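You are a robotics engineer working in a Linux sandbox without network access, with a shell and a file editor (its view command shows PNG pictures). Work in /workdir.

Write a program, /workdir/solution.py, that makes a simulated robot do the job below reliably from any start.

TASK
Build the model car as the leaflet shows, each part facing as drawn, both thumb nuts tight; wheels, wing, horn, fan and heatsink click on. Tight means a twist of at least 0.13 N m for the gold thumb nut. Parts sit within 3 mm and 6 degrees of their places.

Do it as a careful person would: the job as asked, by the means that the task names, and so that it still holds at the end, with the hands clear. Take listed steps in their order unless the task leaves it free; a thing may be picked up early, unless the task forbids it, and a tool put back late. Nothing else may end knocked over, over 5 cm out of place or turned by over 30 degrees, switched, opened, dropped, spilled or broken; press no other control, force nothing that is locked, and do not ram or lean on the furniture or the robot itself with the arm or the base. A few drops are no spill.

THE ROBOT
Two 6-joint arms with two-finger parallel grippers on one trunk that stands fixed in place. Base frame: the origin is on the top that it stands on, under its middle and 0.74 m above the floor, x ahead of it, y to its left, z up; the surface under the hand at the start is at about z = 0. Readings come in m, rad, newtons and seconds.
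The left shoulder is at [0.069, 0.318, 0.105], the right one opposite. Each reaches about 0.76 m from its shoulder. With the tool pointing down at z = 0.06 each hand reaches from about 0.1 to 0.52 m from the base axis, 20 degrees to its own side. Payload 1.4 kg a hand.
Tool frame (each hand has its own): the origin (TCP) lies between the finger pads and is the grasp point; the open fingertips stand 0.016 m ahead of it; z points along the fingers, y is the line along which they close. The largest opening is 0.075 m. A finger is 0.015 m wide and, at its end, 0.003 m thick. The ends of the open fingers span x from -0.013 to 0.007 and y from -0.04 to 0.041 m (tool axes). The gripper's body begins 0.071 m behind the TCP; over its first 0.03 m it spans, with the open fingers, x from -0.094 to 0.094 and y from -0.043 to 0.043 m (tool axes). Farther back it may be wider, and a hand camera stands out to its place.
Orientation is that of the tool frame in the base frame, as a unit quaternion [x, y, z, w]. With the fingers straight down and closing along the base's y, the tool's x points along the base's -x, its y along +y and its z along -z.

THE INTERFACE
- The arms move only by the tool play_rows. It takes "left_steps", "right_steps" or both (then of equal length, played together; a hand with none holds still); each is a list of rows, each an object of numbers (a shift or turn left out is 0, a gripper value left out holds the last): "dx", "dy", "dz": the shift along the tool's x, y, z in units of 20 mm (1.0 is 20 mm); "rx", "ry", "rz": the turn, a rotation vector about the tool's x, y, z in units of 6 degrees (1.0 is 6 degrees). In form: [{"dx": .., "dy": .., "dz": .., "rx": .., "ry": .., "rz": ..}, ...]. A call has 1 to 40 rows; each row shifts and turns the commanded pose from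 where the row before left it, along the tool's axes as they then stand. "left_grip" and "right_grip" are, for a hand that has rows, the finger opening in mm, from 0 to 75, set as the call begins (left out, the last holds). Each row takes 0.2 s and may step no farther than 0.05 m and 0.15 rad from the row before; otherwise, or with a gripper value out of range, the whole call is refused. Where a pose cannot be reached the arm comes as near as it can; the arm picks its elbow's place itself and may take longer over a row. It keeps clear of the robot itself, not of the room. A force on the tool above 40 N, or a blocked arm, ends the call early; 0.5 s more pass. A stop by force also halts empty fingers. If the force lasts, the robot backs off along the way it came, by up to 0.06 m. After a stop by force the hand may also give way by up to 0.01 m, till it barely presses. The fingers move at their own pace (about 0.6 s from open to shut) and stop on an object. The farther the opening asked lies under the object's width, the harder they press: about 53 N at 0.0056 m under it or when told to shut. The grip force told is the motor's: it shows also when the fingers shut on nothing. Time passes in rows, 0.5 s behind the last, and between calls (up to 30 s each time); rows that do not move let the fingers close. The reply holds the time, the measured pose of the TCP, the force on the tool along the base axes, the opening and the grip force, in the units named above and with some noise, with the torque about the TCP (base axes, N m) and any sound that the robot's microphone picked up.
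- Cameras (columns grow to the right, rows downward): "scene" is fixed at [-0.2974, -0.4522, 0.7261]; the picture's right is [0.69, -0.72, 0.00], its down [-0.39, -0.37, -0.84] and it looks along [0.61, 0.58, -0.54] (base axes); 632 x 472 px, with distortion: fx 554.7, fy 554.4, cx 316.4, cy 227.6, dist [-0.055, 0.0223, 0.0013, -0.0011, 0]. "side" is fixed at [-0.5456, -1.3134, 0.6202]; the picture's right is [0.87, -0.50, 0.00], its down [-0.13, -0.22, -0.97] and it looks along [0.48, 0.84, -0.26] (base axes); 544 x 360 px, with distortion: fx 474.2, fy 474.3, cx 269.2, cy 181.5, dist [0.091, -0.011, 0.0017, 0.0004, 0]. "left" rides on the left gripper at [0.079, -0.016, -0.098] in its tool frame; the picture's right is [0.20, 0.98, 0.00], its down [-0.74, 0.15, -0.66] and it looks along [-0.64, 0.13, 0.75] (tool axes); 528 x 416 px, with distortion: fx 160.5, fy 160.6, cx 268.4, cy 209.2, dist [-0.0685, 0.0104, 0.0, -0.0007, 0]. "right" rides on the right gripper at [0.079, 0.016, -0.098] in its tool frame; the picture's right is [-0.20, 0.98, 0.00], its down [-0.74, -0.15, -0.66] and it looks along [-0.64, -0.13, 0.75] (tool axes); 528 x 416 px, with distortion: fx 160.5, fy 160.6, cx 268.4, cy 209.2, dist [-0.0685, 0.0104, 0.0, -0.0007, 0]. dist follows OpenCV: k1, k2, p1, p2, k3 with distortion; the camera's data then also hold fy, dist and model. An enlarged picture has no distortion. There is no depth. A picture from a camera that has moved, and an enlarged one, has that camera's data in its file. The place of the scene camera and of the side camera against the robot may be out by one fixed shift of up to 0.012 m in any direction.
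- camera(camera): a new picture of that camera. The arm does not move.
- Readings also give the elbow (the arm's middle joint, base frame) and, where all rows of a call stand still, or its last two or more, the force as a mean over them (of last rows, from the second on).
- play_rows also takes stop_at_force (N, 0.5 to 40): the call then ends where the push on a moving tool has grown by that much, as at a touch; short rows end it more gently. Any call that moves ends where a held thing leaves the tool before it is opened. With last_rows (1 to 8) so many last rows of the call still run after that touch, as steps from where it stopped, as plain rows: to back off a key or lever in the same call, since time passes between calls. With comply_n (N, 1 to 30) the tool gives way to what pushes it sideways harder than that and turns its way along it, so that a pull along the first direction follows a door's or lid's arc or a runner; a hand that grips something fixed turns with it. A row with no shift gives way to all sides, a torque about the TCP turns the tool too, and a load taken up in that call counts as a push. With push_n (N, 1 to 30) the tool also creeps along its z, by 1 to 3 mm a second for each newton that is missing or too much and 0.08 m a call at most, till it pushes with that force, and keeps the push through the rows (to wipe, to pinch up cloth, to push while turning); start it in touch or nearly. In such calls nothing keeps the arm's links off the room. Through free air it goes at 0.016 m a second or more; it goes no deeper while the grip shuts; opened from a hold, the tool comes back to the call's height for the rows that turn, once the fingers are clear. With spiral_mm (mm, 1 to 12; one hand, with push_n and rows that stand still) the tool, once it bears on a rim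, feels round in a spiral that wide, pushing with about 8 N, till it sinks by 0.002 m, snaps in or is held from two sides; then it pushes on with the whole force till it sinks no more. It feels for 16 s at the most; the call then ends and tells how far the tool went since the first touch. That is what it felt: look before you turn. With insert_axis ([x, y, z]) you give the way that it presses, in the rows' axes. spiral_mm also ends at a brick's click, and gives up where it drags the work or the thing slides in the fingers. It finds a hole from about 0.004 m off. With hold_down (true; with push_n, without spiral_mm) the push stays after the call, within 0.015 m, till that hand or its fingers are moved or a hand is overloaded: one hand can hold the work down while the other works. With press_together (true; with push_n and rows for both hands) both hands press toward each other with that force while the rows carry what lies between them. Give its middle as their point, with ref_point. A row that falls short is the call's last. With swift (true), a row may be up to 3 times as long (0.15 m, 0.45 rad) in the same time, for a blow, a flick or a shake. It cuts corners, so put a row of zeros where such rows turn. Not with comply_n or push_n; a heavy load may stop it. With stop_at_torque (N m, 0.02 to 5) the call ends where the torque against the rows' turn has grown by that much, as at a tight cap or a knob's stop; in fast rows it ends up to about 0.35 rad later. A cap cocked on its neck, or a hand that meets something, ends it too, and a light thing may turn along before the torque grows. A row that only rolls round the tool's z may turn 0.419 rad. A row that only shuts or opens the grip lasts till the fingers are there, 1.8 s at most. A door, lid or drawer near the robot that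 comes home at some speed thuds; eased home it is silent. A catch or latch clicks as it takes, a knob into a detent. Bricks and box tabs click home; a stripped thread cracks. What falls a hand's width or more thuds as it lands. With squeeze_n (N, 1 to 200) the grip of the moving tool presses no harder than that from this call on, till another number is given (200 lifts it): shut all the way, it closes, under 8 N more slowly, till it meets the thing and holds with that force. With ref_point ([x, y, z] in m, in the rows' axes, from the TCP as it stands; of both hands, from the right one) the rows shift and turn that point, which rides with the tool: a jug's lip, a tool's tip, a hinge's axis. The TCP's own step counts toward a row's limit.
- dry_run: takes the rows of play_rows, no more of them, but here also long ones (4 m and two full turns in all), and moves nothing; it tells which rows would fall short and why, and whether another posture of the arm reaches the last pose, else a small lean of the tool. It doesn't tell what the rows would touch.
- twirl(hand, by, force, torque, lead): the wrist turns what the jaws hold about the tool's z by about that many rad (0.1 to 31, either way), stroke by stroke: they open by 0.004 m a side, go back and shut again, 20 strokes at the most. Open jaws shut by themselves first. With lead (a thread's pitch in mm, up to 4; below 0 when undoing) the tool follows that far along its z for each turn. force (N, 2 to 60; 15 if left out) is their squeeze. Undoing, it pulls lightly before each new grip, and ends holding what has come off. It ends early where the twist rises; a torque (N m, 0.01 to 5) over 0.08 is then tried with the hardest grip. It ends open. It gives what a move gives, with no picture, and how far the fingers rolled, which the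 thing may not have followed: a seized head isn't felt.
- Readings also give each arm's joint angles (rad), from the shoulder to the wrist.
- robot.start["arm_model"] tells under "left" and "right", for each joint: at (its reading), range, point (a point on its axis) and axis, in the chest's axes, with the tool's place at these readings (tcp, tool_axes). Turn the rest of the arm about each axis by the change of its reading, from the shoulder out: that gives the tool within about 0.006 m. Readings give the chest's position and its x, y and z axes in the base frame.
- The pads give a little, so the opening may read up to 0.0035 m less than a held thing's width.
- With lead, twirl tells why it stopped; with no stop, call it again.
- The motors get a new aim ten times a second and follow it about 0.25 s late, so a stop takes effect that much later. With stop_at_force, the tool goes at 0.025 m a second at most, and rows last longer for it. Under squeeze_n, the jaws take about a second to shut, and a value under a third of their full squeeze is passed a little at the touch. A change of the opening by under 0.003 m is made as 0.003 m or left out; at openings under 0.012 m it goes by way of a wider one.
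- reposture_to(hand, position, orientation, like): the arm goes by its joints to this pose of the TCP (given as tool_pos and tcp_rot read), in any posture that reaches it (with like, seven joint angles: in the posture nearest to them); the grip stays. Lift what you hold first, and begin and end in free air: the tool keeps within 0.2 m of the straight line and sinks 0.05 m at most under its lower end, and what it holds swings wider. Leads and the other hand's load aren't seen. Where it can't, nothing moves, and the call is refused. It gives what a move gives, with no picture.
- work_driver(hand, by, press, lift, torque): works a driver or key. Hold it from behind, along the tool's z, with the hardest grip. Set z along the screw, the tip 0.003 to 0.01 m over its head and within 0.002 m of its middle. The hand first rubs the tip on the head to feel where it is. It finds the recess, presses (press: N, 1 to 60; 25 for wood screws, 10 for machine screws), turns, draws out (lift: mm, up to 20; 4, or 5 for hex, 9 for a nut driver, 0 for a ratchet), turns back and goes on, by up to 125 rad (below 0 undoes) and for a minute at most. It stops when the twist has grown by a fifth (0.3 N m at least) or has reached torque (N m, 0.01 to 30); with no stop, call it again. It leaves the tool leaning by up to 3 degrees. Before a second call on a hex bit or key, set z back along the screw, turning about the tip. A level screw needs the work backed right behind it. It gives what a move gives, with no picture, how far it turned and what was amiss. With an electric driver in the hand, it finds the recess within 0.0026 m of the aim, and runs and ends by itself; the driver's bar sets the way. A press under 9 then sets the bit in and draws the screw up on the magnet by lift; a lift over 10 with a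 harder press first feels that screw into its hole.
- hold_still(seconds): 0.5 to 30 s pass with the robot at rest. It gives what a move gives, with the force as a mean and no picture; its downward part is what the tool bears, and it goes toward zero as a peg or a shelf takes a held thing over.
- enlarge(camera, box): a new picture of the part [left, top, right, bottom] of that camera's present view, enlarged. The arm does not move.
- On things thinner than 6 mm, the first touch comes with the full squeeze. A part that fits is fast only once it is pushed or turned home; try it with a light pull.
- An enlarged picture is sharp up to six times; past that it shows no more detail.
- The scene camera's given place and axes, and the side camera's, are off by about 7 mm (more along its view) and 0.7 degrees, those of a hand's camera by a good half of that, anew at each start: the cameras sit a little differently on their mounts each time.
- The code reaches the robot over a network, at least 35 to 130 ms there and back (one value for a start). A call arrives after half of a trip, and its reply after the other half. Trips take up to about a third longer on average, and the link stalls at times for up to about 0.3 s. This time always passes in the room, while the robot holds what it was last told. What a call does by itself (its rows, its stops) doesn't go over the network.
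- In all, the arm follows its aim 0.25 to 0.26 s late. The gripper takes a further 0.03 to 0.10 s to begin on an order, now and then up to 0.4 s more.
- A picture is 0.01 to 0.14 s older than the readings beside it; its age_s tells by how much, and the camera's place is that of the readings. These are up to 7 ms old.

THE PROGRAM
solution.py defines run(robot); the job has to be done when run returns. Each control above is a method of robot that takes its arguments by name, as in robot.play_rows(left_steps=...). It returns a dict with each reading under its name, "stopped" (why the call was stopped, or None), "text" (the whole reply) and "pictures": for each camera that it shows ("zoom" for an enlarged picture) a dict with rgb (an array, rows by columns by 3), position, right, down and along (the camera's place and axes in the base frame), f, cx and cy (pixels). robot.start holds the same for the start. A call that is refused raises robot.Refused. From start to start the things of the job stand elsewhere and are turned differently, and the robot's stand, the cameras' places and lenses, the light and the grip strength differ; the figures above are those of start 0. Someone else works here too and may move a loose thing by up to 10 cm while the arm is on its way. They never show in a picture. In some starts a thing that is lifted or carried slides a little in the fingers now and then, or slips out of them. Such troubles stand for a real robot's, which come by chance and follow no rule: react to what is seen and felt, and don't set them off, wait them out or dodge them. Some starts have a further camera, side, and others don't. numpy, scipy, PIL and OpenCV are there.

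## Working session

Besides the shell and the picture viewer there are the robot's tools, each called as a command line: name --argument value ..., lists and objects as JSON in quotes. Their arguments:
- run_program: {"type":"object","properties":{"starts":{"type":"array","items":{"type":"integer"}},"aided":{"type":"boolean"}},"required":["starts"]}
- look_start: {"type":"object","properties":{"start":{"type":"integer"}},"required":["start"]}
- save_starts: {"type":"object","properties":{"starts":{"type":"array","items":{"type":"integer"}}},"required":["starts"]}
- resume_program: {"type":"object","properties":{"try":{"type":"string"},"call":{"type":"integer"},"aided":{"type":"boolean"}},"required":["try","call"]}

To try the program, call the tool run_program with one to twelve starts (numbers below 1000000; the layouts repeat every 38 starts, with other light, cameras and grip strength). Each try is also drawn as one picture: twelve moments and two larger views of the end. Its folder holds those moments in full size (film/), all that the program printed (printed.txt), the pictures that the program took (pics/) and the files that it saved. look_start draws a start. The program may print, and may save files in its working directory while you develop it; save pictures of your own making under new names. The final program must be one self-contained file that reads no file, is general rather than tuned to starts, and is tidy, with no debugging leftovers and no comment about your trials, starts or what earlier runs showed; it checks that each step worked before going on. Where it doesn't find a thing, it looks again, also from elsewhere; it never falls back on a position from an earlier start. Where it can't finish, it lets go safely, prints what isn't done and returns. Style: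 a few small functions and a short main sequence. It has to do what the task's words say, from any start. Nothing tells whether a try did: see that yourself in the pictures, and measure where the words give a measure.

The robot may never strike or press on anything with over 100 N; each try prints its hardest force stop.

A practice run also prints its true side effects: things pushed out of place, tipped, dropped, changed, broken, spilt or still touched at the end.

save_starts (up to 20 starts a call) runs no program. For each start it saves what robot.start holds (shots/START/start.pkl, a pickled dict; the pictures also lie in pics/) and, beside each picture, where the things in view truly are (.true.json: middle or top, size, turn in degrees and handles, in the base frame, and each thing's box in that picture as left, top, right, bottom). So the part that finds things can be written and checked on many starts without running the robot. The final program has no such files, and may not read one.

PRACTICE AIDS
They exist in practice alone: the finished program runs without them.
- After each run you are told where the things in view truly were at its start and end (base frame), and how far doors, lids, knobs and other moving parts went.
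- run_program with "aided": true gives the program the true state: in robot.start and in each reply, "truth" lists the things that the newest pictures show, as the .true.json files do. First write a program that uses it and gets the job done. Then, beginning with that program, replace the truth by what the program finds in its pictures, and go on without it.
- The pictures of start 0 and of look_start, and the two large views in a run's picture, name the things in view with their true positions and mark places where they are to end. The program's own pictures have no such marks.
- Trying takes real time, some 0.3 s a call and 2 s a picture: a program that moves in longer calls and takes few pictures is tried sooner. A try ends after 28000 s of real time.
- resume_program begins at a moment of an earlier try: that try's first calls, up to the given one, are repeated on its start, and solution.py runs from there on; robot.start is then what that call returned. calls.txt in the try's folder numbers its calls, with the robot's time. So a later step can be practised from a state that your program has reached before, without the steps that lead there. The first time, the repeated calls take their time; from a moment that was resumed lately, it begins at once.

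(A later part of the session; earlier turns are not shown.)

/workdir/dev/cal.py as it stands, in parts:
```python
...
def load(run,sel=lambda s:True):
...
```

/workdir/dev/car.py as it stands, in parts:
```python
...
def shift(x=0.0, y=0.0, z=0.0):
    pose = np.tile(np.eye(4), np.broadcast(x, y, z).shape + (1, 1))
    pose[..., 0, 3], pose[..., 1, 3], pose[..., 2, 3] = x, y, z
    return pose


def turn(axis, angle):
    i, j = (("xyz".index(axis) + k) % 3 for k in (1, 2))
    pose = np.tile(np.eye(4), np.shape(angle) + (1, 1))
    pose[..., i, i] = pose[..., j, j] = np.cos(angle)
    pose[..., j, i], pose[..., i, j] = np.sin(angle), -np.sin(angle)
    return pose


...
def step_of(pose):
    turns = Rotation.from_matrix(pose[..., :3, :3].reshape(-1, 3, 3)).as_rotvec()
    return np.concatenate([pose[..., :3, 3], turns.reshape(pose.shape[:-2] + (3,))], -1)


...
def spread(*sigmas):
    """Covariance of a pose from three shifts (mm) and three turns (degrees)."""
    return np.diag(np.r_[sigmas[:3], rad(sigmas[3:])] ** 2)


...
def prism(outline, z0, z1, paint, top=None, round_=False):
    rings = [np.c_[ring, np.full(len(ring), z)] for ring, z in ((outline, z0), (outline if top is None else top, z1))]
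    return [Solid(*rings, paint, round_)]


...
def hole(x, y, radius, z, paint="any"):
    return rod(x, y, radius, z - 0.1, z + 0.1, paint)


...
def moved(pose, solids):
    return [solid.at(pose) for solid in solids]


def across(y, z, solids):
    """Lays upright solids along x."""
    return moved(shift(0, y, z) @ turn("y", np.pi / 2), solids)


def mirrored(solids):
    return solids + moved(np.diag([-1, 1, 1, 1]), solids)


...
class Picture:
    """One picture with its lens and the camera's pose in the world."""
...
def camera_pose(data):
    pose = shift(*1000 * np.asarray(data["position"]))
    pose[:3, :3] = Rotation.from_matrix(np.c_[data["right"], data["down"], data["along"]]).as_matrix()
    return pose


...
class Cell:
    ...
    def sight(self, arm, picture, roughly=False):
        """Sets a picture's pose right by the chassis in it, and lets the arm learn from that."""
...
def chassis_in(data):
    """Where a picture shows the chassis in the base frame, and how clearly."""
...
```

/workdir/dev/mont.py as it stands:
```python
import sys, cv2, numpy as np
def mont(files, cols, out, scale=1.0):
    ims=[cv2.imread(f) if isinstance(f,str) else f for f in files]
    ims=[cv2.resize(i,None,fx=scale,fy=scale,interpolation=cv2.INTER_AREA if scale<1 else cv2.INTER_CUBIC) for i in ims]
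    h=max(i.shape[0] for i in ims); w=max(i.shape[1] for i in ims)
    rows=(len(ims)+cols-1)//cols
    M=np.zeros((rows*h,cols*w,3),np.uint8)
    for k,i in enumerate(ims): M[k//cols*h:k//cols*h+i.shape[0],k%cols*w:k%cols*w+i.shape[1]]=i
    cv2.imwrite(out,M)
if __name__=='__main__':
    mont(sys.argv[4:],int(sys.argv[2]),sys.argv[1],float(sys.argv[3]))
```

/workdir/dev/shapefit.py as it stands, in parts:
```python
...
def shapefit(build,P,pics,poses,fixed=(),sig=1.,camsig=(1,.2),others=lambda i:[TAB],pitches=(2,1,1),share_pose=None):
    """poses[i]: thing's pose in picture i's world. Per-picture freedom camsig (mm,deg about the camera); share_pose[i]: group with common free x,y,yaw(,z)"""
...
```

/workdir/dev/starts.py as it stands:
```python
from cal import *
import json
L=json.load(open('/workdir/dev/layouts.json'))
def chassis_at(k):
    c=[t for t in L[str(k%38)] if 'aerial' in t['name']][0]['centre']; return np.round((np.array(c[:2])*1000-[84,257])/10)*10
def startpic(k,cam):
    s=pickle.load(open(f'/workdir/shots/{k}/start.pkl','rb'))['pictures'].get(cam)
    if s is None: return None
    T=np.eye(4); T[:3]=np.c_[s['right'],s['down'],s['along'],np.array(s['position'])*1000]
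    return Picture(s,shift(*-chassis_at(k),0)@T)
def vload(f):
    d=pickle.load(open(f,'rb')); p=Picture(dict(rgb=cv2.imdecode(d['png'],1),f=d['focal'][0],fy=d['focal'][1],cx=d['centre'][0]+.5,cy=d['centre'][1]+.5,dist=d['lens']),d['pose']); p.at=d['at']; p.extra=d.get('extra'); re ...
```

run_program --starts '[0,1,25,30]'

```text
start 0: the program ran to its end; ended at 96 s after 67 calls; force stops 0; side effects: none; picture: runs/014_start0/film.png
truly, at the start (base frame, m): car motor middle [0.17, 0.039, 0.022], turned -103.0 degrees; steering servo middle [0.493, 0.254, 0.017], turned -130.0 degrees; yellow receiver middle [0.176, 0.287, 0.009], turned 139.0 degrees; green speed controller middle [0.3, 0.454, 0.012], turned -92.0 degrees; hardcase battery middle [0.259, 0.048, 0.012], turned -89.0 degrees; battery strap middle [0.245, 0.23, 0.012], turned -90.0 degrees; front bumper middle [0.075, 0.486, 0.008], turned 56.0 degrees; body post middle [0.475, 0.59, 0.04], turned -90.0 degrees; body post middle [0.475, 0.54, 0.04], turned -90.0 degrees; aerial tube middle [0.474, 0.487, 0.061], turned -90.0 degrees; motor heatsink middle [0.477, -0.203, 0.009], turned -142.0 degrees; steering horn middle [0.474, 0.4, 0.006], turned 89.0 degrees; cooling fan middle [0.543, 0.563, 0.006], turned 17.0 degrees; gold thumb nut middle [0.123, 0.357, 0.007], turned -25.0 degrees; gold thumb nut middle [0.409, 0.444, 0.007], turned -63.0 degrees; rear wing middle [0.339, -0.066, 0.011], turned 3.0 degrees
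truly, at the end (base frame, m): car motor middle [0.17, 0.039, 0.022], turned -103.0 degrees; steering servo middle [0.493, 0.254, 0.017], turned -130.0 degrees; yellow receiver middle [0.176, 0.287, 0.009], turned 139.0 degrees; green speed controller middle [0.3, 0.454, 0.012], turned -92.0 degrees; hardcase battery middle [0.259, 0.048, 0.012], turned -89.0 degrees; battery strap middle [0.245, 0.23, 0.012], turned -90.0 degrees; front bumper middle [0.075, 0.486, 0.008], turned 56.0 degrees; body post middle [0.475, 0.59, 0.04], turned -90.0 degrees; aerial tube middle [0.474, 0.487, 0.061], turned -90.0 degrees; motor heatsink middle [0.477, -0.203, 0.009], turned -142.0 degrees; steering horn middle [0.474, 0.4, 0.006], turned 89.0 degrees; cooling fan middle [0.543, 0.563, 0.006], turned 17.0 degrees; gold thumb nut middle [0.123, 0.357, 0.007], turned -25.0 degrees; gold thumb nut middle [0.409, 0.444, 0.007], turned -63.0 degrees; rear wing middle [0.339, -0.066, 0.011], turned 3.0 degrees; car wheel middle [0.44, -0.061, 0.034], turned -90.0 degrees

start 1: the program ran to its end; ended at 109 s after 66 calls; force stops 0; side effects: none; picture: runs/014_start1/film.png
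truly, at the start (base frame, m): car motor middle [0.208, -0.336, 0.022], turned -119.0 degrees; steering servo middle [0.259, 0.186, 0.017], turned 25.0 degrees; yellow receiver middle [0.183, 0.033, 0.009], turned 114.0 degrees; green speed controller middle [0.3, 0.25, 0.012], turned -128.0 degrees; hardcase battery middle [0.228, -0.127, 0.012], turned -153.0 degrees; battery strap middle [0.245, 0.03, 0.012], turned -90.0 degrees; front bumper middle [0.555, 0.418, 0.008], turned -162.0 degrees; body post middle [0.475, 0.39, 0.04], turned -90.0 degrees; body post middle [0.475, 0.34, 0.04], turned -90.0 degrees; aerial tube middle [0.474, 0.287, 0.061], turned -90.0 degrees; motor heatsink middle [0.278, -0.218, 0.009], turned 143.0 degrees; steering horn middle [0.219, 0.317, 0.006], turned -121.0 degrees; cooling fan middle [0.257, 0.426, 0.006], turned 78.0 degrees; gold thumb nut middle [0.401, 0.368, 0.007], turned -107.0 degrees; gold thumb nut middle [0.324, 0.46, 0.007], turned 168.0 degrees; rear wing middle [0.366, -0.295, 0.011], turned 6.0 degrees
truly, at the end (base frame, m): car motor middle [0.208, -0.336, 0.022], turned -119.0 degrees; steering servo middle [0.259, 0.186, 0.017], turned 25.0 degrees; yellow receiver middle [0.183, 0.033, 0.009], turned 114.0 degrees; green speed controller middle [0.3, 0.25, 0.012], turned -128.0 degrees; hardcase battery middle [0.228, -0.127, 0.012], turned -153.0 degrees; battery strap middle [0.245, 0.03, 0.012], turned -90.0 degrees; front bumper middle [0.555, 0.418, 0.008], turned -162.0 degrees; body post middle [0.475, 0.39, 0.04], turned -90.0 degrees; body post middle [0.475, 0.34, 0.04], turned -90.0 degrees; aerial tube middle [0.474, 0.287, 0.061], turned -90.0 degrees; motor heatsink middle [0.278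, -0.218, 0.009], turned 143.0 degrees; steering horn middle [0.219, 0.317, 0.006], turned -121.0 degrees; cooling fan middle [0.257, 0.426, 0.006], turned 78.0 degrees; gold thumb nut middle [0.401, 0.368, 0.007], turned -107.0 degrees; gold thumb nut middle [0.324, 0.46, 0.007], turned 168.0 degrees; rear wing middle [0.366, -0.295, 0.011], turned 6.0 degrees

start 25: the program ran to its end; ended at 278 s after 154 calls; force stops 0; side effects: none; picture: runs/014_start25/film.png
truly, at the start (base frame, m): car motor middle [0.103, 0.002, 0.022], turned -119.0 degrees; steering servo middle [0.492, 0.252, 0.017], turned -49.0 degrees; yellow receiver middle [0.254, 0.459, 0.009], turned -118.0 degrees; green speed controller middle [0.13, 0.66, 0.012], turned -46.0 degrees; hardcase battery middle [0.171, 0.127, 0.012], turned 20.0 degrees; battery strap middle [0.245, 0.23, 0.012], turned -90.0 degrees; front bumper middle [0.332, 0.381, 0.008], turned 163.0 degrees; body post middle [0.475, 0.59, 0.04], turned -90.0 degrees; body post middle [0.475, 0.54, 0.04], turned -90.0 degrees; aerial tube middle [0.474, 0.487, 0.061], turned -90.0 degrees; motor heatsink middle [0.27, 0.096, 0.009], turned 72.0 degrees; steering horn middle [0.159, 0.46, 0.006], turned -152.0 degrees; cooling fan middle [0.555, 0.695, 0.006], turned 98.0 degrees; gold thumb nut middle [0.253, 0.556, 0.007], turned 3.0 degrees; gold thumb nut middle [0.579, 0.481, 0.007], turned 38.0 degrees; rear wing middle [0.125, -0.119, 0.011], turned -102.0 degrees
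truly, at the end (base frame, m): car motor middle [0.103, 0.002, 0.022], turned -119.0 degrees; steering servo middle [0.492, 0.252, 0.017], turned -49.0 degrees; yellow receiver middle [0.254, 0.459, 0.009], turned -118.0 degrees; green speed controller middle [0.13, 0.66, 0.012], turned -46.0 degrees; hardcase battery middle [0.171, 0.127, 0.012], turned 20.0 degrees; battery strap middle [0.245, 0.23, 0.012], turned -90.0 degrees; front bumper middle [0.332, 0.381, 0.008], turned 163.0 degrees; body post middle [0.475, 0.59, 0.04], turned -90.0 degrees; body post middle [0.475, 0.54, 0.04], turned -90.0 degrees; aerial tube middle [0.474, 0.487, 0.061], turned -90.0 degrees; motor heatsink middle [0.27, 0.096, 0.009], turned 72.0 degrees; cooling fan middle [0.555, 0.695, 0.006], turned 98.0 degrees; gold thumb nut middle [0.253, 0.556, 0.007], turned 3.0 degrees; gold thumb nut middle [0.579, 0.481, 0.007], turned 38.0 degrees; rear wing middle [0.125, -0.119, 0.011], turned -102.0 degrees; car wheel middle [0.44, -0.061, 0.034], turned -90.0 degrees

start 30: the program ran to its end; ended at 252 s after 158 calls; force stops 0; side effects: none; picture: runs/014_start30/film.png
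truly, at the start (base frame, m): car motor middle [0.235, -0.205, 0.022], turned 104.0 degrees; yellow receiver middle [0.35, 0.178, 0.009], turned 70.0 degrees; green speed controller middle [0.27, 0.105, 0.012], turned -82.0 degrees; hardcase battery middle [0.099, -0.104, 0.012], turned 137.0 degrees; battery strap middle [0.245, -0.07, 0.012], turned -90.0 degrees; front bumper middle [0.45, 0.358, 0.008], turned 92.0 degrees; body post middle [0.475, 0.29, 0.04], turned -90.0 degrees; body post middle [0.475, 0.24, 0.04], turned -90.0 degrees; aerial tube middle [0.474, 0.187, 0.061], turned -90.0 degrees; motor heatsink middle [0.452, -0.223, 0.009], turned 158.0 degrees; steering horn middle [0.191, -0.12, 0.006], turned 163.0 degrees; cooling fan middle [0.144, -0.023, 0.006], turned 85.0 degrees; gold thumb nut middle [0.269, 0.328, 0.007], turned -21.0 degrees; gold thumb nut middle [0.338, -0.195, 0.007], turned -26.0 degrees; rear wing middle [0.287, -0.373, 0.011], turned 62.0 degrees; car wheel middle [0.44, -0.361, 0.034], turned -90.0 degrees
truly, at the end (base frame, m): car motor middle [0.235, -0.205, 0.022], turned 104.0 degrees; steering servo middle [0.662, 0.158, 0.017], turned -133.0 degrees; yellow receiver middle [0.35, 0.178, 0.009], turned 70.0 degrees; green speed controller middle [0.27, 0.105, 0.012], turned -82.0 degrees; hardcase battery middle [0.099, -0.104, 0.012], turned 137.0 degrees; battery strap middle [0.245, -0.07, 0.012], turned -90.0 degrees; front bumper middle [0.45, 0.358, 0.008], turned 92.0 degrees; body post middle [0.475, 0.29, 0.04], turned -90.0 degrees; body post middle [0.475, 0.24, 0.04], turned -90.0 degrees; aerial tube middle [0.474, 0.187, 0.061], turned -90.0 degrees; motor heatsink middle [0.452, -0.223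, 0.009], turned 158.0 degrees; steering horn middle [0.191, -0.12, 0.006], turned 163.0 degrees; cooling fan middle [0.144, -0.023, 0.006], turned 85.0 degrees; gold thumb nut middle [0.269, 0.328, 0.007], turned -21.0 degrees; gold thumb nut middle [0.338, -0.195, 0.007], turned -26.0 degrees; rear wing middle [0.287, -0.373, 0.011], turned 62.0 degrees
```

```bash
cd /workdir; for s in 0 1 25 30; do echo == $s; grep -E "CMP|CRASH|flaws" runs/014_start$s/log.txt | cut -d' ' -f4- | cut -c1-170; done; grep -E "suspect" runs/014_start0/log.txt | cut -d' ' -f6- | cut -c1-150
```

```text
== 0
flaws left [ 2.57  0.24 -5.52  0.24 -1.25 -0.28 -0.94  0.83 -2.04 -0.43 -0.02 -0.16  0.2   0.77  4.42  0.14  0.06  0.21  0.18  0.26 -0.05]
flaws right [-28.58  -0.13  -0.14  -0.4   -1.11  -0.07  -0.53  -0.3   -0.03   0.14   0.21  -0.04   0.3   -0.07  -1.09  -0.04  -2.35  -0.21   0.08   0.17  -0.14]
CMP servo [ 78.12 182.29  -0.02] 154.89
CMP receiver [-0.89 -1.16 -2.79] 0.28
CMP speed controller [-1.21 -0.48 -1.96] 0.45
CMP motor [ 1.56 -4.94 -0.05] 0.72
CMP battery [ 0.24  2.53 -3.91] 0.53
CMP fan [-167.82 -483.57    0.16] 3.9
CMP horn [-1.07 -1.27 -1.26] 0.45
CMP heatsink [-1.44 -3.25  0.59] 0.94
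CMP bumper [-3.98  0.1  -4.51] 0.68
CMP thumb nut [-1.26 -0.39 -3.08] 3.11
CMP thumb nut [-1.58 -1.22 -0.78] 2.13
CMP wing [-1.99 -1.73 -0.49] 1.01
== 1
flaws left [12.12 -4.57  0.57  0.18 -1.19 -0.43 -0.96 -0.24 -0.51 -0.03 -0.35  0.14  0.29  0.35 -1.94 -0.5   2.5  -0.01  0.13  0.2  -0.13]
flaws right [17.97 -2.72 -1.89 -0.16 -0.62  0.05 -0.87 -0.48 -1.08 -0.13  0.06  0.16 -0.07  0.44  3.05 -0.17  1.84  0.08 -0.16  0.09 -0.09]
CMP servo [ 3.93  3.4  -2.43] 0.6
CMP receiver [ 0.59  0.17 -2.71] 0.4
CMP speed controller [ 1.63  0.73 -0.41] 0.66
CMP motor [ 1.08 -1.08 -0.74] 1.31
CMP battery [2.52 1.17 0.05] 0.21
CMP fan [  15.83 -227.19    0.44] 40.36
CMP horn [-3.28  7.82 -1.95] 0.18
CMP heatsink [ 0.34  0.36 -0.11] 0.29
CMP bumper [-0.43  0.96 -0.53] 0.62
CMP thumb nut [ 0.17  3.4  -1.29] 1.6
CMP thumb nut [-1.38 -1.86  0.32] 2.27
CMP wing [-4.29  2.48 -0.71] 1.0
== 25
flaws left [ -2.32 -14.55  -0.92   0.17  -0.36   0.01  -0.42  -0.12  -2.94  -0.29   0.46  -0.04  -0.72   0.31  -2.69   0.76  -1.66   0.03   0.18   0.29   0.12]
flaws right [11.45 -0.98 -1.47  0.05 -1.07 -0.77 -0.67 -0.26 -1.68  0.4  -0.2  -0.04  0.31  0.56  0.92 -1.57 -2.29  0.    0.03  0.2  -0.11]
CMP servo [ 7.38  3.53 -3.86] 0.41
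CMP receiver [ 1.11 -1.59 -2.74] 0.49
CMP speed controller [ 1.32  0.3  -1.72] 0.89
CMP motor [ 1.   -0.63  1.08] 0.2
CMP battery [-1.06  2.95 -1.52] 0.43
CMP fan [-0.58  2.69  0.43] 0.94
CMP horn [-0.39 -2.3  -1.25] 0.33
CMP heatsink [-0.65  0.73 -0.42] 0.63
CMP bumper [-0.12 -0.91  0.67] 0.36
CMP thumb nut [ 0.7   2.04 -0.58] 1.91
CMP thumb nut [-1.33 -0.5  -0.05] 4.58
CMP wing [-1.37  1.52  0.37] 0.4
== 30
flaws left [-13.22  23.88  -0.21   0.53  -0.8   -0.37  -0.8   -0.34  -0.48   0.46  -0.46   0.12  -0.06   0.08   0.18  -0.42   1.38  -0.16   0.14   0.12   0.03]
flaws right [-6.84 -0.8  -0.13 -0.06 -0.97 -0.34 -1.12  0.06 -0.58  0.03 -0.13  0.07  0.36  0.32 -0.99  0.07  2.12 -0.14  0.13  0.03  0.08]
CMP servo no truth [275.43 227.78  -1.21]
CMP receiver [-1.66  2.99 -3.51] 0.71
CMP speed controller [-3.24  1.6  -1.48] 0.17
CMP motor [-4.74 -2.76 -0.27] 0.17
CMP battery [-3.35 -2.79 -5.02] 0.27
CMP fan [-2.99 -2.55 -3.86] 0.61
CMP horn [-3.29  0.11 -1.45] 0.15
CMP heatsink [-24.24   7.28   3.74] 12.98
CMP bumper [3.42 1.64 1.83] 1.02
CMP thumb nut [2.21 4.43 0.36] 2.26
CMP thumb nut [-2.04 -0.51 -0.79] 5.11
CMP wing [-2.51 -2.7  -0.94] 0.03
suspect orange [-128.71 -212.42    8.  ] [('battery', 0.77), ('fan', 0.31)] [-130.81 -179.57   -3.91   -0.45    0.22    1.14]
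suspect yellow [-261.38 -151.15    8.  ] [('receiver', 0.03), ('motor', 0.49), ('thumb nut', 0.12)] [-211.73 -197.57   -0.01   -0.07   -0.4   -13.59]
suspect lime [ -50.11 -364.76    8.  ] [('wing', 0.49)] [ -54.46 -297.88   -0.5    -0.26    0.09   93.98]
suspect green [  18.49 -512.99    8.  ] [('speed controller', 0.02)] [  10.39 -524.22    1.13   -0.      0.04   84.73]
suspect blue [  86.99 -437.28    8.  ] [('heatsink', 0.54)] [  85.58 -436.22    0.59   -0.05   -0.27  127.09]
suspect purple [ -83.24 -512.69    8.  ] [('horn', 0.06)] [ -79.89 -516.52    0.04   -0.04    0.04    2.04]
suspect dark [-303.41  -35.19    8.  ] [('servo', 0.08), ('fan', 0.32), ('bumper', 0.3)] [-305.62    9.48   -0.08   -0.15    0.02   97.08]
suspect dark [ -47.78 -380.42    8.  ] [('servo', 0.01), ('fan', 0.1), ('bumper', 0.08)] [ -64.18 -362.52   -2.45    0.03    0.06    3.46]
suspect dark [ -11.29 -174.13    8.  ] [('servo', 0.06), ('fan', 0.41), ('bumper', 0.19)] [ -14.81 -150.57    0.16   -0.11   -0.12   20.9 ]
suspect yellow [ 17.15 212.84   8.  ] [('receiver', 0.03), ('thumb nut', 0.62)] [ 17.44 212.76  -0.78  -0.21  -0.12  -5.12]
suspect yellow [-277.67  136.22    8.  ] [('receiver', 0.09), ('thumb nut', 0.0)] [-249.9   127.48   -0.24    0.05   -0.03  102.51]
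suspect yellow [-290.12  264.51    8.  ] [('receiver', 0.0), ('thumb nut', 0.0)] [-289.94  251.73    0.5     0.03   -0.07   56.1 ]
suspect yellow [-318.56  284.54    8.  ] [('receiver', 0.0), ('thumb nut', 0.0)] [-337.2   284.16    0.32    0.05    0.03   55.07]
suspect green [-94.45 223.13   8.  ] [('speed controller', 0.56)] [-91.17 223.54  -1.95  -0.34  -0.16 177.62]
suspect purple [ 79.62 169.12   8.  ] [('horn', 0.72)] [ 74.97 168.79  -1.26   0.07   0.42 179.35]
suspect dark [192.69 218.81   8.  ] [('servo', 0.38), ('bumper', 0.04)] [181.18 206.17  -0.02  -0.45   0.3  114.89]
suspect dark [ 44.62 144.72   8.  ] [('bumper', 0.13)] [ 34.42 131.51  -0.21   0.19   0.21  98.74]
suspect dark [ 86.32 176.     8.  ] [('bumper', 0.11)] [ 26.9  166.34   1.62   0.02  -0.01  -9.33]
suspect dark [152.59 327.2    8.  ] [('bumper', 0.03)] [ 112.28  326.21   -5.07   -0.28   -0.1  -174.15]
suspect dark [ 51.37 480.28   8.  ] [('bumper', 0.15)] [ 55.51 516.    -1.65   0.04  -0.01   7.07]
suspect dark [-289.29  147.72    8.  ] [('bumper', 0.25)] [-312.54  146.56    1.93    0.05   -0.04  -23.35]
suspect dark [-302.85  253.      8.  ] [('bumper', 0.75)] [-317.06  258.9    -4.48   -0.09   -0.52  145.45]
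suspect yellow [-442.65    2.56    8.  ] [('receiver', 0.03), ('thumb nut', 0.0)] [-439.36    0.97   -0.21   -0.03    0.     -0.01]
suspect yellow [-450.55    9.77    8.  ] [('receiver', 0.0), ('thumb nut', 0.0)] 
suspect yellow [-215.41   56.25    8.  ] [('receiver', 0.68), ('thumb nut', 0.15)] [-214.88   55.83   -2.79   -0.05   -0.01   48.73]
suspect yellow [136.17  33.12   8.  ] [('thumb nut', 0.01)] [115.87  34.78   0.58  -0.01  -0.     2.44]
suspect yellow [-268.39  126.02    8.  ] [('thumb nut', 0.72)] [-268.25  126.61   -3.08   -0.02   -0.05   -6.89]
```

```bash
cd /workdir; export OMP_NUM_THREADS=1 OPENBLAS_NUM_THREADS=1; python3 - <<'E'
import sys,glob; sys.path.insert(0,'/workdir/dev')
from starts import *
R=[]
for k in range(38):
    s=pickle.load(open(f'/workdir/shots/{k}/start.pkl','rb'))
    sh,p=chassis_in(s['pictures']['scene']); 
    pic=Picture(s['pictures']['scene'],camera_pose(s['pictures']['scene']))
    p,_,sh=fit(pic,CHASSIS,p,spread(20,20,20,3,3,3),[(TABLE,shift(400))],(1,1),2)
    R.append(step_of(p)*DEG-np.r_[chassis_at(k),0,0,0,0])
R=np.array(R); print(np.median(R,0),R.std(0))
E
python3 dev/mont.py /tmp/a.png 5 0.6 $(ls runs/014_start0/v*dark*.jpg runs/014_start1/v*{fan,dark}*0.[3-9]*.jpg runs/014_start30/v*blue*.jpg | sort -u | head -20)
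```

```text
[ 0.85  2.88 -9.02  0.12  0.52 -0.01] [12.48 13.63  7.56  0.61  0.69  0.4 ]
```

View /tmp/a.png

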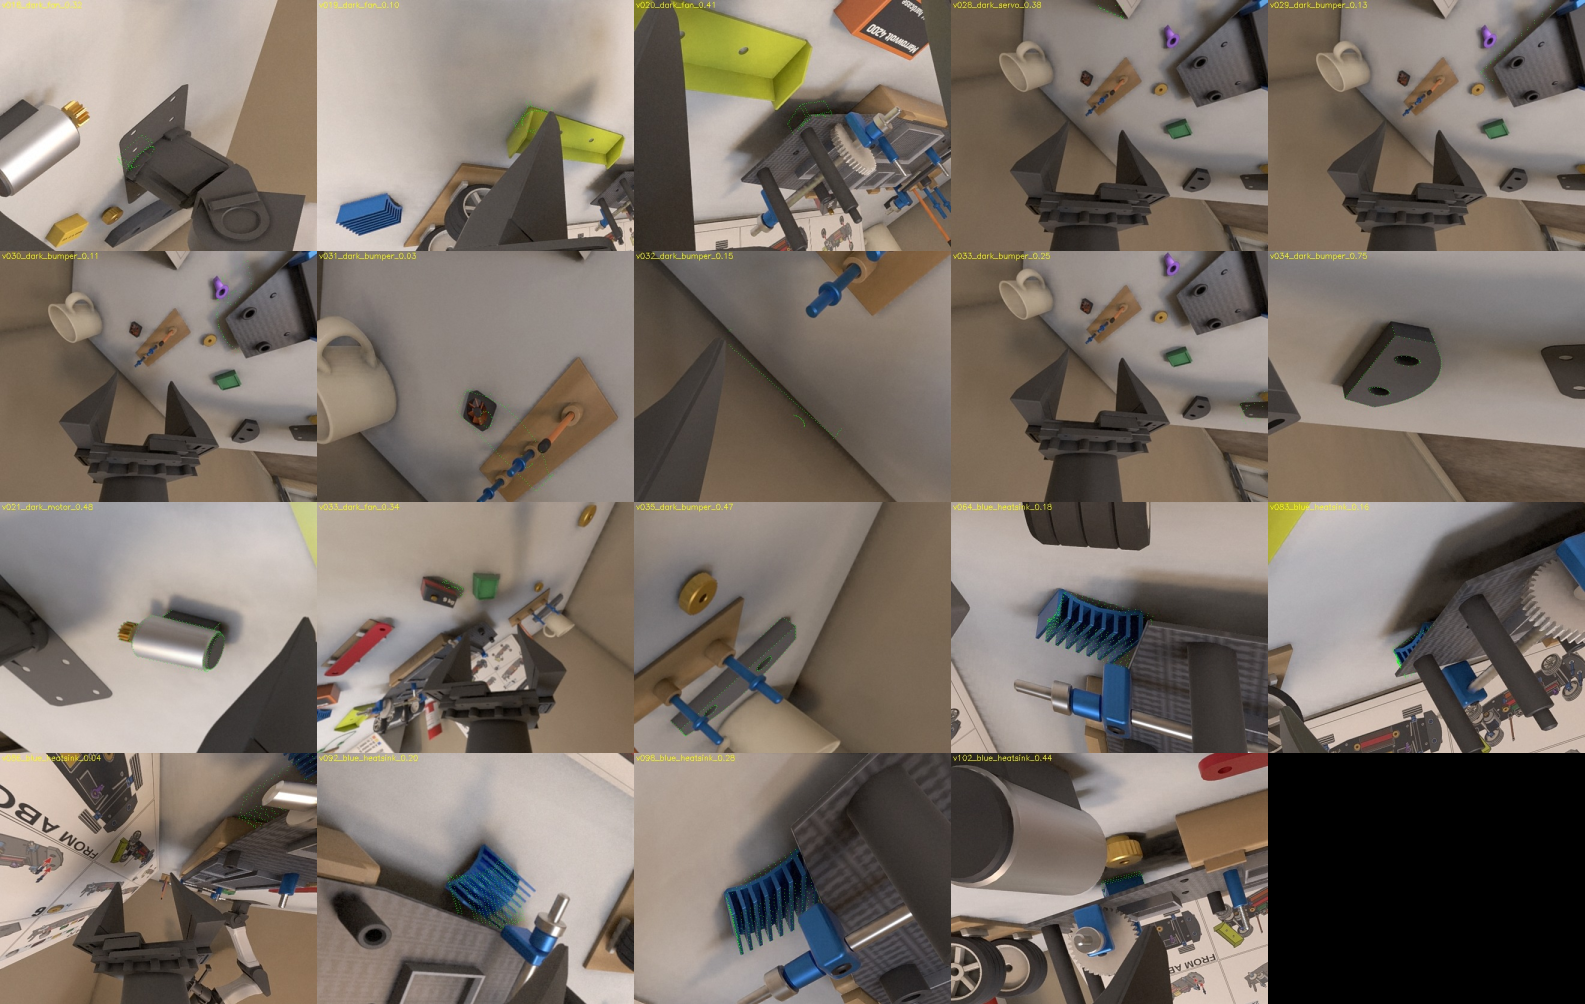

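```bash
cd /workdir; cat dev/shapefit.py dev/fit2.py | cut -c1-260
```

```text
"""joint fit of shape parameters and camera poses"""
import sys; sys.path.insert(0,'/workdir/dev')
from car import *
import car, pickle
from mont import mont
B=lambda s:s if isinstance(s,Body) else Body(s)
TAB=(TABLE,np.eye(4))
def draw(pic,solids,pose,others=(),scale=1,gam=.7,crop=None):
    im=cv2.resize((255*(pic.rgb[...,::-1]/255.)**gam).astype(np.uint8),None,fx=scale,fy=scale,interpolation=cv2.INTER_CUBIC)
    o=Outline(pic,B(solids),pose,others,4/scale)
    for p,c in zip((o.pixels+.5)*scale-.5,o.change):
        cv2.circle(im,tuple(np.round(p).astype(int)),0,(0,255,0) if c.any() else (255,0,255),-1)
    if crop:
        c=((o.pixels.min(0)+o.pixels.max(0))/2*scale).astype(int); im=cv2.getRectSubPix(im,crop,(float(c[0]),float(c[1])))
    return im
def locate(solids,local):
    E=np.concatenate([s.ends for s in solids]); d=E[:,1]-E[:,0]
    k=np.zeros(len(local),int); f=np.zeros(len(local))
    for a in range(0,len(local),300):
        v=local[a:a+300,None]-E[:,0]; t=np.clip((v*d).sum(-1)/((d*d).sum(-1)+1e-12),0,1); e=norm(v-t[...,None]*d,axis=-1)
        k[a:a+300]=e.argmin(1); f[a:a+300]=t[np.arange(len(v)),e.argmin(1)]
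    return k,f
def shapefit(build,P,pics,poses,fixed=(),sig=1.,camsig=(1,.2),others=lambda i:[TAB],pitches=(2,1,1),share_pose=None):
    """poses[i]: thing's pose in picture i's world. Per-picture freedom camsig (mm,deg about the camera); share_pose[i]: group with common free x,y,yaw(,z)"""
    P=dict(P); keys=[k for k in P if k not in fixed]; n=len(keys); P0=dict(P); poses=[p.copy() for p in poses]; m=len(pics)
    ng=0 if share_pose is None else max(share_pose)+1; N=n+6*m+6*ng; acc=np.zeros(N)
    prior=np.r_[np.full(n,sig),np.tile([camsig[0]]*3+[rad(camsig[1])]*3,m),np.tile([10,10,3,.005,.005,.1],ng)]
    for pitch in pitches:
        S=build(**P); E=np.concatenate([s.ends for s in S]); dE=[]
        for k in keys: dE.append((np.concatenate([s.ends for s in build(**{**P,k:P[k]+1e-3})])-E)/1e-3)
        dE=np.array(dE).reshape(n,-1,2,3); data=[]
        for i,(pic,T) in enumerate(zip(pics,poses)):
            o=Outline(pic,B(S),T,others(i),3)
            if len(o.local)<10: continue
            pl,w=peaks(*o.evidence(pitch,9)); k,f=locate(S,o.local)
            G=np.stack([o.offsets(T@shift(*e))*100 for e in np.eye(3)*.01],1)
            J=np.einsum('pnc,nc->np',dE[:,k,0]*(1-f[:,None])+dE[:,k,1]*f[:,None],G)
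            pr=np.diag([.1]*3+[.001]*3); C=pic.pose
            J=np.c_[J,(o.offsets(C@motion(pr)@inv(C)@T)/pr.diagonal()[:,None]).T]; idx=np.r_[:n,n+6*i:n+6*i+6]
            if ng: J=np.c_[J,(o.offsets(T@motion(pr))/pr.diagonal()[:,None]).T]; g=n+6*m+6*share_pose[i]; idx=np.r_[idx,g:g+6]
            data.append((J,idx,pl,w))
        x=np.zeros(N)
        for width in pitch*np.array([4,3,3,2,2,1.5,1.5,1,1,.8,.8]):
            H=np.diag(prior**-2.); g=-(acc+x)*prior**-2.; sh=[]
            for J,idx,pl,w in data:
                ms=pl-(J@x[idx])[:,None]; v=w*np.exp(-.5*(ms/width)**2); v/=v.sum(1,keepdims=True)+.15
                H[np.ix_(idx,idx)]+=J.T@(J*v.sum(1,keepdims=True))/(4*pitch**2); g[idx]+=J.T@(v*ms).sum(1)/(4*pitch**2); sh.append((w*(np.abs(ms)<1.2)).max(1).mean())
            x+=np.linalg.solve(H,g)
        acc+=x
        for k,d in zip(keys,x): P[k]+=d
        for i,pic in enumerate(pics):
            poses[i]=pic.pose@motion(x[n+6*i:n+6*i+6])@inv(pic.pose)@poses[i]
            if ng: g=n+6*m+6*share_pose[i]; poses[i]=poses[i]@motion(x[g:g+6])
    sd=np.sqrt(np.diag(inv(H)))
    print(' '.join(f'{k}={P[k]:.2f}'+(f'~{s:.1f}' if s>.15 else '') for k,s in zip(keys,sd)),'| share',np.round(np.mean(sh),2))
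    return {k:round(float(v),2) for k,v in P.items()},poses
from cal import *
from fit_chassis import handmask
def chassis(D,hw,ew,ew2,yf,yr,sf,sr,th,rh,h1,wall,lip,bx,by,bl,bw,ex,ey,el,ew3,rx,ry,rl,rw,sx,sy,sl,sw,mx,my,ml,mw,tx,ty1,ty2,tr,tz,tr2,tz2,ax,ay,kr,kz,kh,px,py,pz,ph,
            fy,fz,by2,ux,uw,ul,uz,hr,hx,cr,cx,xr,xe,gx,gw,gr,wx,wy,wr,wz,nr,nz,Sx,Sy,bmw,bmz,bm0,sr2,Sz,rr,bmy):
    s=prism(np.array([(-ew2,yr),(ew2,yr),(hw,sr),(hw,sf),(ew,yf),(-ew,yf),(-hw,sf),(-hw,sr)]),D-th,D,'deck')
    for b in ((bx,by,bw,bl),(ex,ey,ew3,el),(rx,ry,rw,rl),(sx,sy,sw,sl),(mx,my,mw,ml)): s+=rim(*b,[(0,D),(0,D+h1),(wall-lip,D+rh),(wall,D+rh),(wall,D)],'rim')
    for y in (ty1,ty2): s+=rod(tx,y,tr,D,tz,'blue')+rod(tx,y,tr2,tz,tz2,'steel')
    s+=rod(ax,ay,kr,D,kz,'black')+hole(ax,ay,kh,kz)+mirrored(rod(px,py,sr2,D,pz,'black')+hole(px,py,ph,pz))
    for y in (fy,by2):
        s+=mirrored(box(ux,y,uw,ul,D,uz,'blue')+across(y,fz,rod(0,0,hr,ux,hx,'blue')+rod(0,0,cr,hx,cx,'steel')+rod(0,0,xr,cx,xe,'steel')))
    s+=across(by2,fz,rod(0,0,gr,gx-gw/2,gx+gw/2,'white')+rod(0,0,rr,-50,50,'steel'))+box(0,bmy,96,bmw,bm0,bmz,'black')
    s+=mirrored(rod(wx,wy,wr,D,wz,'black')+rod(wx,wy,nr,wz,nz,'black'))+box(0,0,Sx,Sy,0,Sz,'wood')
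    for y in (-70,70): s+=mirrored(box(hw+4.5,y,8,30,Sz,D+3,'skip'))
    return s
if __name__=='__main__':
    import os,inspect
    P=pickle.load(open('dev/chassis.pkl','rb'))[0]
    P.update(th=3,h1=3.5,lip=.6,wall=3,sr2=6.5,xr=3,xe=87,nr=3,wz=100,nz=106,uw=8,ul=16,uz=60,bm0=44,bmz=48,Sz=30,rr=3,bmy=114.2,kh=3.2)
    P={k:P[k] for k in inspect.signature(chassis).parameters}
    pics=load('009_start0',lambda s:s['tag'][0]=='ch')+load('005_start0')[1::2]
    poses=[np.eye(4)]*len(pics)
    if os.path.exists('dev/chassis2.pkl'): P,poses=pickle.load(open('dev/chassis2.pkl','rb'))
    if len(sys.argv)>2: P.update(eval(sys.argv[2]))
    P,poses=shapefit(chassis,P,pics,poses,fixed=('D',),sig=1,camsig=(.6,.2),others=lambda i:[TABLE,handmask(pics[i].pose)],pitches=eval(sys.argv[1]))
    pickle.dump((P,poses),open('dev/chassis2.pkl','wb'))
    mont([draw(pics[i],chassis(**P),poses[i],[TABLE],1) for i in (0,6,12,24,30,42,48,51,53)],3,'pics/m.png')
```

```bash
cd /workdir; export OMP_NUM_THREADS=1 OPENBLAS_NUM_THREADS=1; cat > dev/fit3.py <<'E'
from starts import *
import glob
def build(tilt,tiltx,D,hw,ew,ew2,yf,yr,sf,sr,th,h1,wall,rb,re,rr,rs,rm,bx,by,bw,bl,ex,ey,ew3,el,rx,ry,rw,rl,sx,sy,sw,sl,mx,my,mw,ml,tx,ty1,ty2,tr,tz,tr2,tz2,ax,ay,kr,kz,kh,px,py,pr,pz,ph,wx,wy,wr,wz,nr,nz,fy,by2,fz,ux,uw,ul,uz,hr,hx,cr,cx,xr,xe,gr,g0,g1,Sx,Sy,Sz,S0,
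          a1,a2,a3,a4,a5,b1,b2,b3,b4,b5,c1,c2,c3,c4,c5):
    half=[(ew2,yr),(hw,sr),(hw,sf),(ew,yf)]
    s=prism(np.r_[half,np.array(half[::-1])*(-1,1)],D-th,D,'deck')
    for b,rh in (((bx,by,bw,bl),rb),((ex,ey,ew3,el),re),((rx,ry,rw,rl),rr),((sx,sy,sw,sl),rs),((mx,my,mw,ml),rm)): s+=rim(*b,[(0,D),(0,D+rh-h1),(wall,D+rh),(wall,D)],'rim')
    for y in (ty1,ty2): s+=rod(tx,y,tr,D,D+tz,'blue')+rod(tx,y,tr2,D+tz,D+tz2,'steel')
    s+=rod(ax,ay,kr,D,D+kz,'black')+hole(ax,ay,kh,D+kz)+mirrored(rod(px,py,pr,D,D+pz,'black')+hole(px,py,ph,D+pz))
    s+=mirrored(rod(wx,wy,wr,D,D+wz,'black')+rod(wx,wy,nr,D+wz,D+nz,'black'))
    for y in (fy,by2): s+=mirrored(box(ux,y,uw,ul,D,D+uz,'blue')+across(y,D+fz,rod(0,0,hr,ux+uw/2,hx,'blue')+rod(0,0,cr,hx,cx,'steel')+rod(0,0,xr,cx,xe,'steel')))
    s+=across(by2,D+fz,rod(0,0,gr,g0,g1,'white')+rod(0,0,3.4,-47,47,'steel'))+box(0,fy,94,11.5,D+10,D+13.4,'black')
    s=moved(shift(z=D)@turn('y',rad(tilt))@turn('x',rad(tiltx))@shift(z=-D),s)
    s+=box(0,S0,Sx,Sy,0,Sz,'wood')+mirrored(box(62,70,8,30,Sz,D+3,'skip')+box(62,-70,8,30,Sz,D+3,'skip'))
    return s+box(a1,a2,a3,a4,0,a5,'wood')+box(b1,b2,b3,b4,0,b5,'wood')+box(c1,c2,c3,c4,0,c5,'wood')+[x for y in (260,310,360) for x in rod(85,y,8,4,20.5,'skip')]
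P=dict(tilt=0,tiltx=0,D=33,hw=57.5,ew=42,ew2=40,yf=182,yr=-198,sf=91.5,sr=-92,th=2.5,h1=2.7,wall=3.1,rb=7,re=7,rr=7,rs=7,rm=7,bx=-28,by=-7,bw=47,bl=95,ex=31,ey=-42,ew3=35,el=41,rx=31,ry=14,rw=27,rl=37,sx=31,sy=68,sw=21,sl=41,mx=2,my=-126,mw=41,ml=31,
 tx=-28,ty1=52,ty2=-66,tr=4.8,tz=23.8,tr2=2.5,tz2=38.6,ax=46,ay=-82,kr=5.7,kz=16.1,kh=2.75,px=30,py=160,pr=6.9,pz=14,ph=3.75,wx=25,wy=-188,wr=5.3,wz=62.6,nr=2.9,nz=70.7,fy=112,by2=-155,fz=21,ux=50,uw=6,ul=15,uz=28,hr=5.85,hx=64,cr=7.25,cx=69.7,xr=3,xe=85,gr=21.5,g0=-39,g1=-33,Sx=131.3,Sy=174.5,Sz=29.5,S0=-.5,
 a1=85,a2=310,a3=60,a4=150,a5=4,b1=90,b2=-326,b3=150,b4=135,b5=4,c1=-145,c2=0,c3=28,c4=120,c5=2)
if __name__=='__main__':
    pics=[vload(f) for f in sorted(glob.glob('runs/014_*/v*sight.pkl')+glob.glob('runs/013_start0/v*sight.pkl'))]
    print(len(pics)); held=[(p.body,p.slot) for p in kit() if p.slot is not None]
    P,poses=shapefit(build,P,pics,[p.at for p in pics],fixed=('ty1','ty2','tx'),sig=1,camsig=(3,1),others=lambda i:[TAB]+[(b,pics[i].at@q) for b,q in held],pitches=(2,1,1))
    print('pose change',np.median([step_of(inv(p.at)@T)*DEG for p,T in zip(pics,poses)],0))
    pickle.dump(P,open('dev/chassis3.pkl','wb'))
E
time python3 dev/fit3.py
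```

```text
41
tilt=0.30 tiltx=-0.15 D=31.94 hw=57.21 ew=42.14 ew2=39.93 yf=181.74~0.2 yr=-196.54~0.2 sf=91.37~0.4 sr=-92.91~0.4 th=2.18 h1=2.35 wall=2.25 rb=8.00 re=8.09 rr=8.00 rs=7.94 rm=7.40 bx=-28.10 by=-7.14 bw=48.49 bl=96.42 ex=31.32 ey=-42.04 ew3=36.28 el=42.07 rx=31.41 ry=14.10 rw=27.96 rl=38.54 sx=31.42 sy=68.18 sw=22.11 sl=42.56 mx=2.51 my=-126.31 mw=42.19 ml=32.52 tr=4.52 tz=22.69 tr2=0.84 tz2=40.17~0.2 ax=46.15 ay=-81.92 kr=5.48 kz=15.77 kh=2.64 px=29.97 py=160.31 pr=6.73 pz=13.84 ph=3.65 wx=24.96 wy=-188.02 wr=5.27 wz=61.92 nr=2.82 nz=70.19 fy=112.33 by2=-154.98 fz=20.66 ux=49.87 uw=6.13 ul=14.64 uz=27.42 hr=5.77 hx=64.07 cr=7.22 cx=69.64 xr=2.74 xe=83.72 gr=21.48 g0=-38.94 g1=-32.83 Sx=131.25 Sy=174.59~0.2 Sz=27.62 S0=0.01 a1=85.69~0.2 a2=310.91~0.5 a3=60.62~0.3 a4=151.25~0.8 a5=-0.09~0.2 b1=90.79~0.4 b2=-327.24~0.5 b3=150.14~0.6 b4=133.88~0.8 b5=0.34~0.3 c1=-145.21 c2=0.28~0.2 c3=27.83 c4=120.06~0.3 c5=0.40~0.2 | share 0.62
pose change [-0.04 -0.06  1.05  0.11 -0.23 -0.02]
real	0m40.220s
user	0m37.712s
sys	0m2.484s
```

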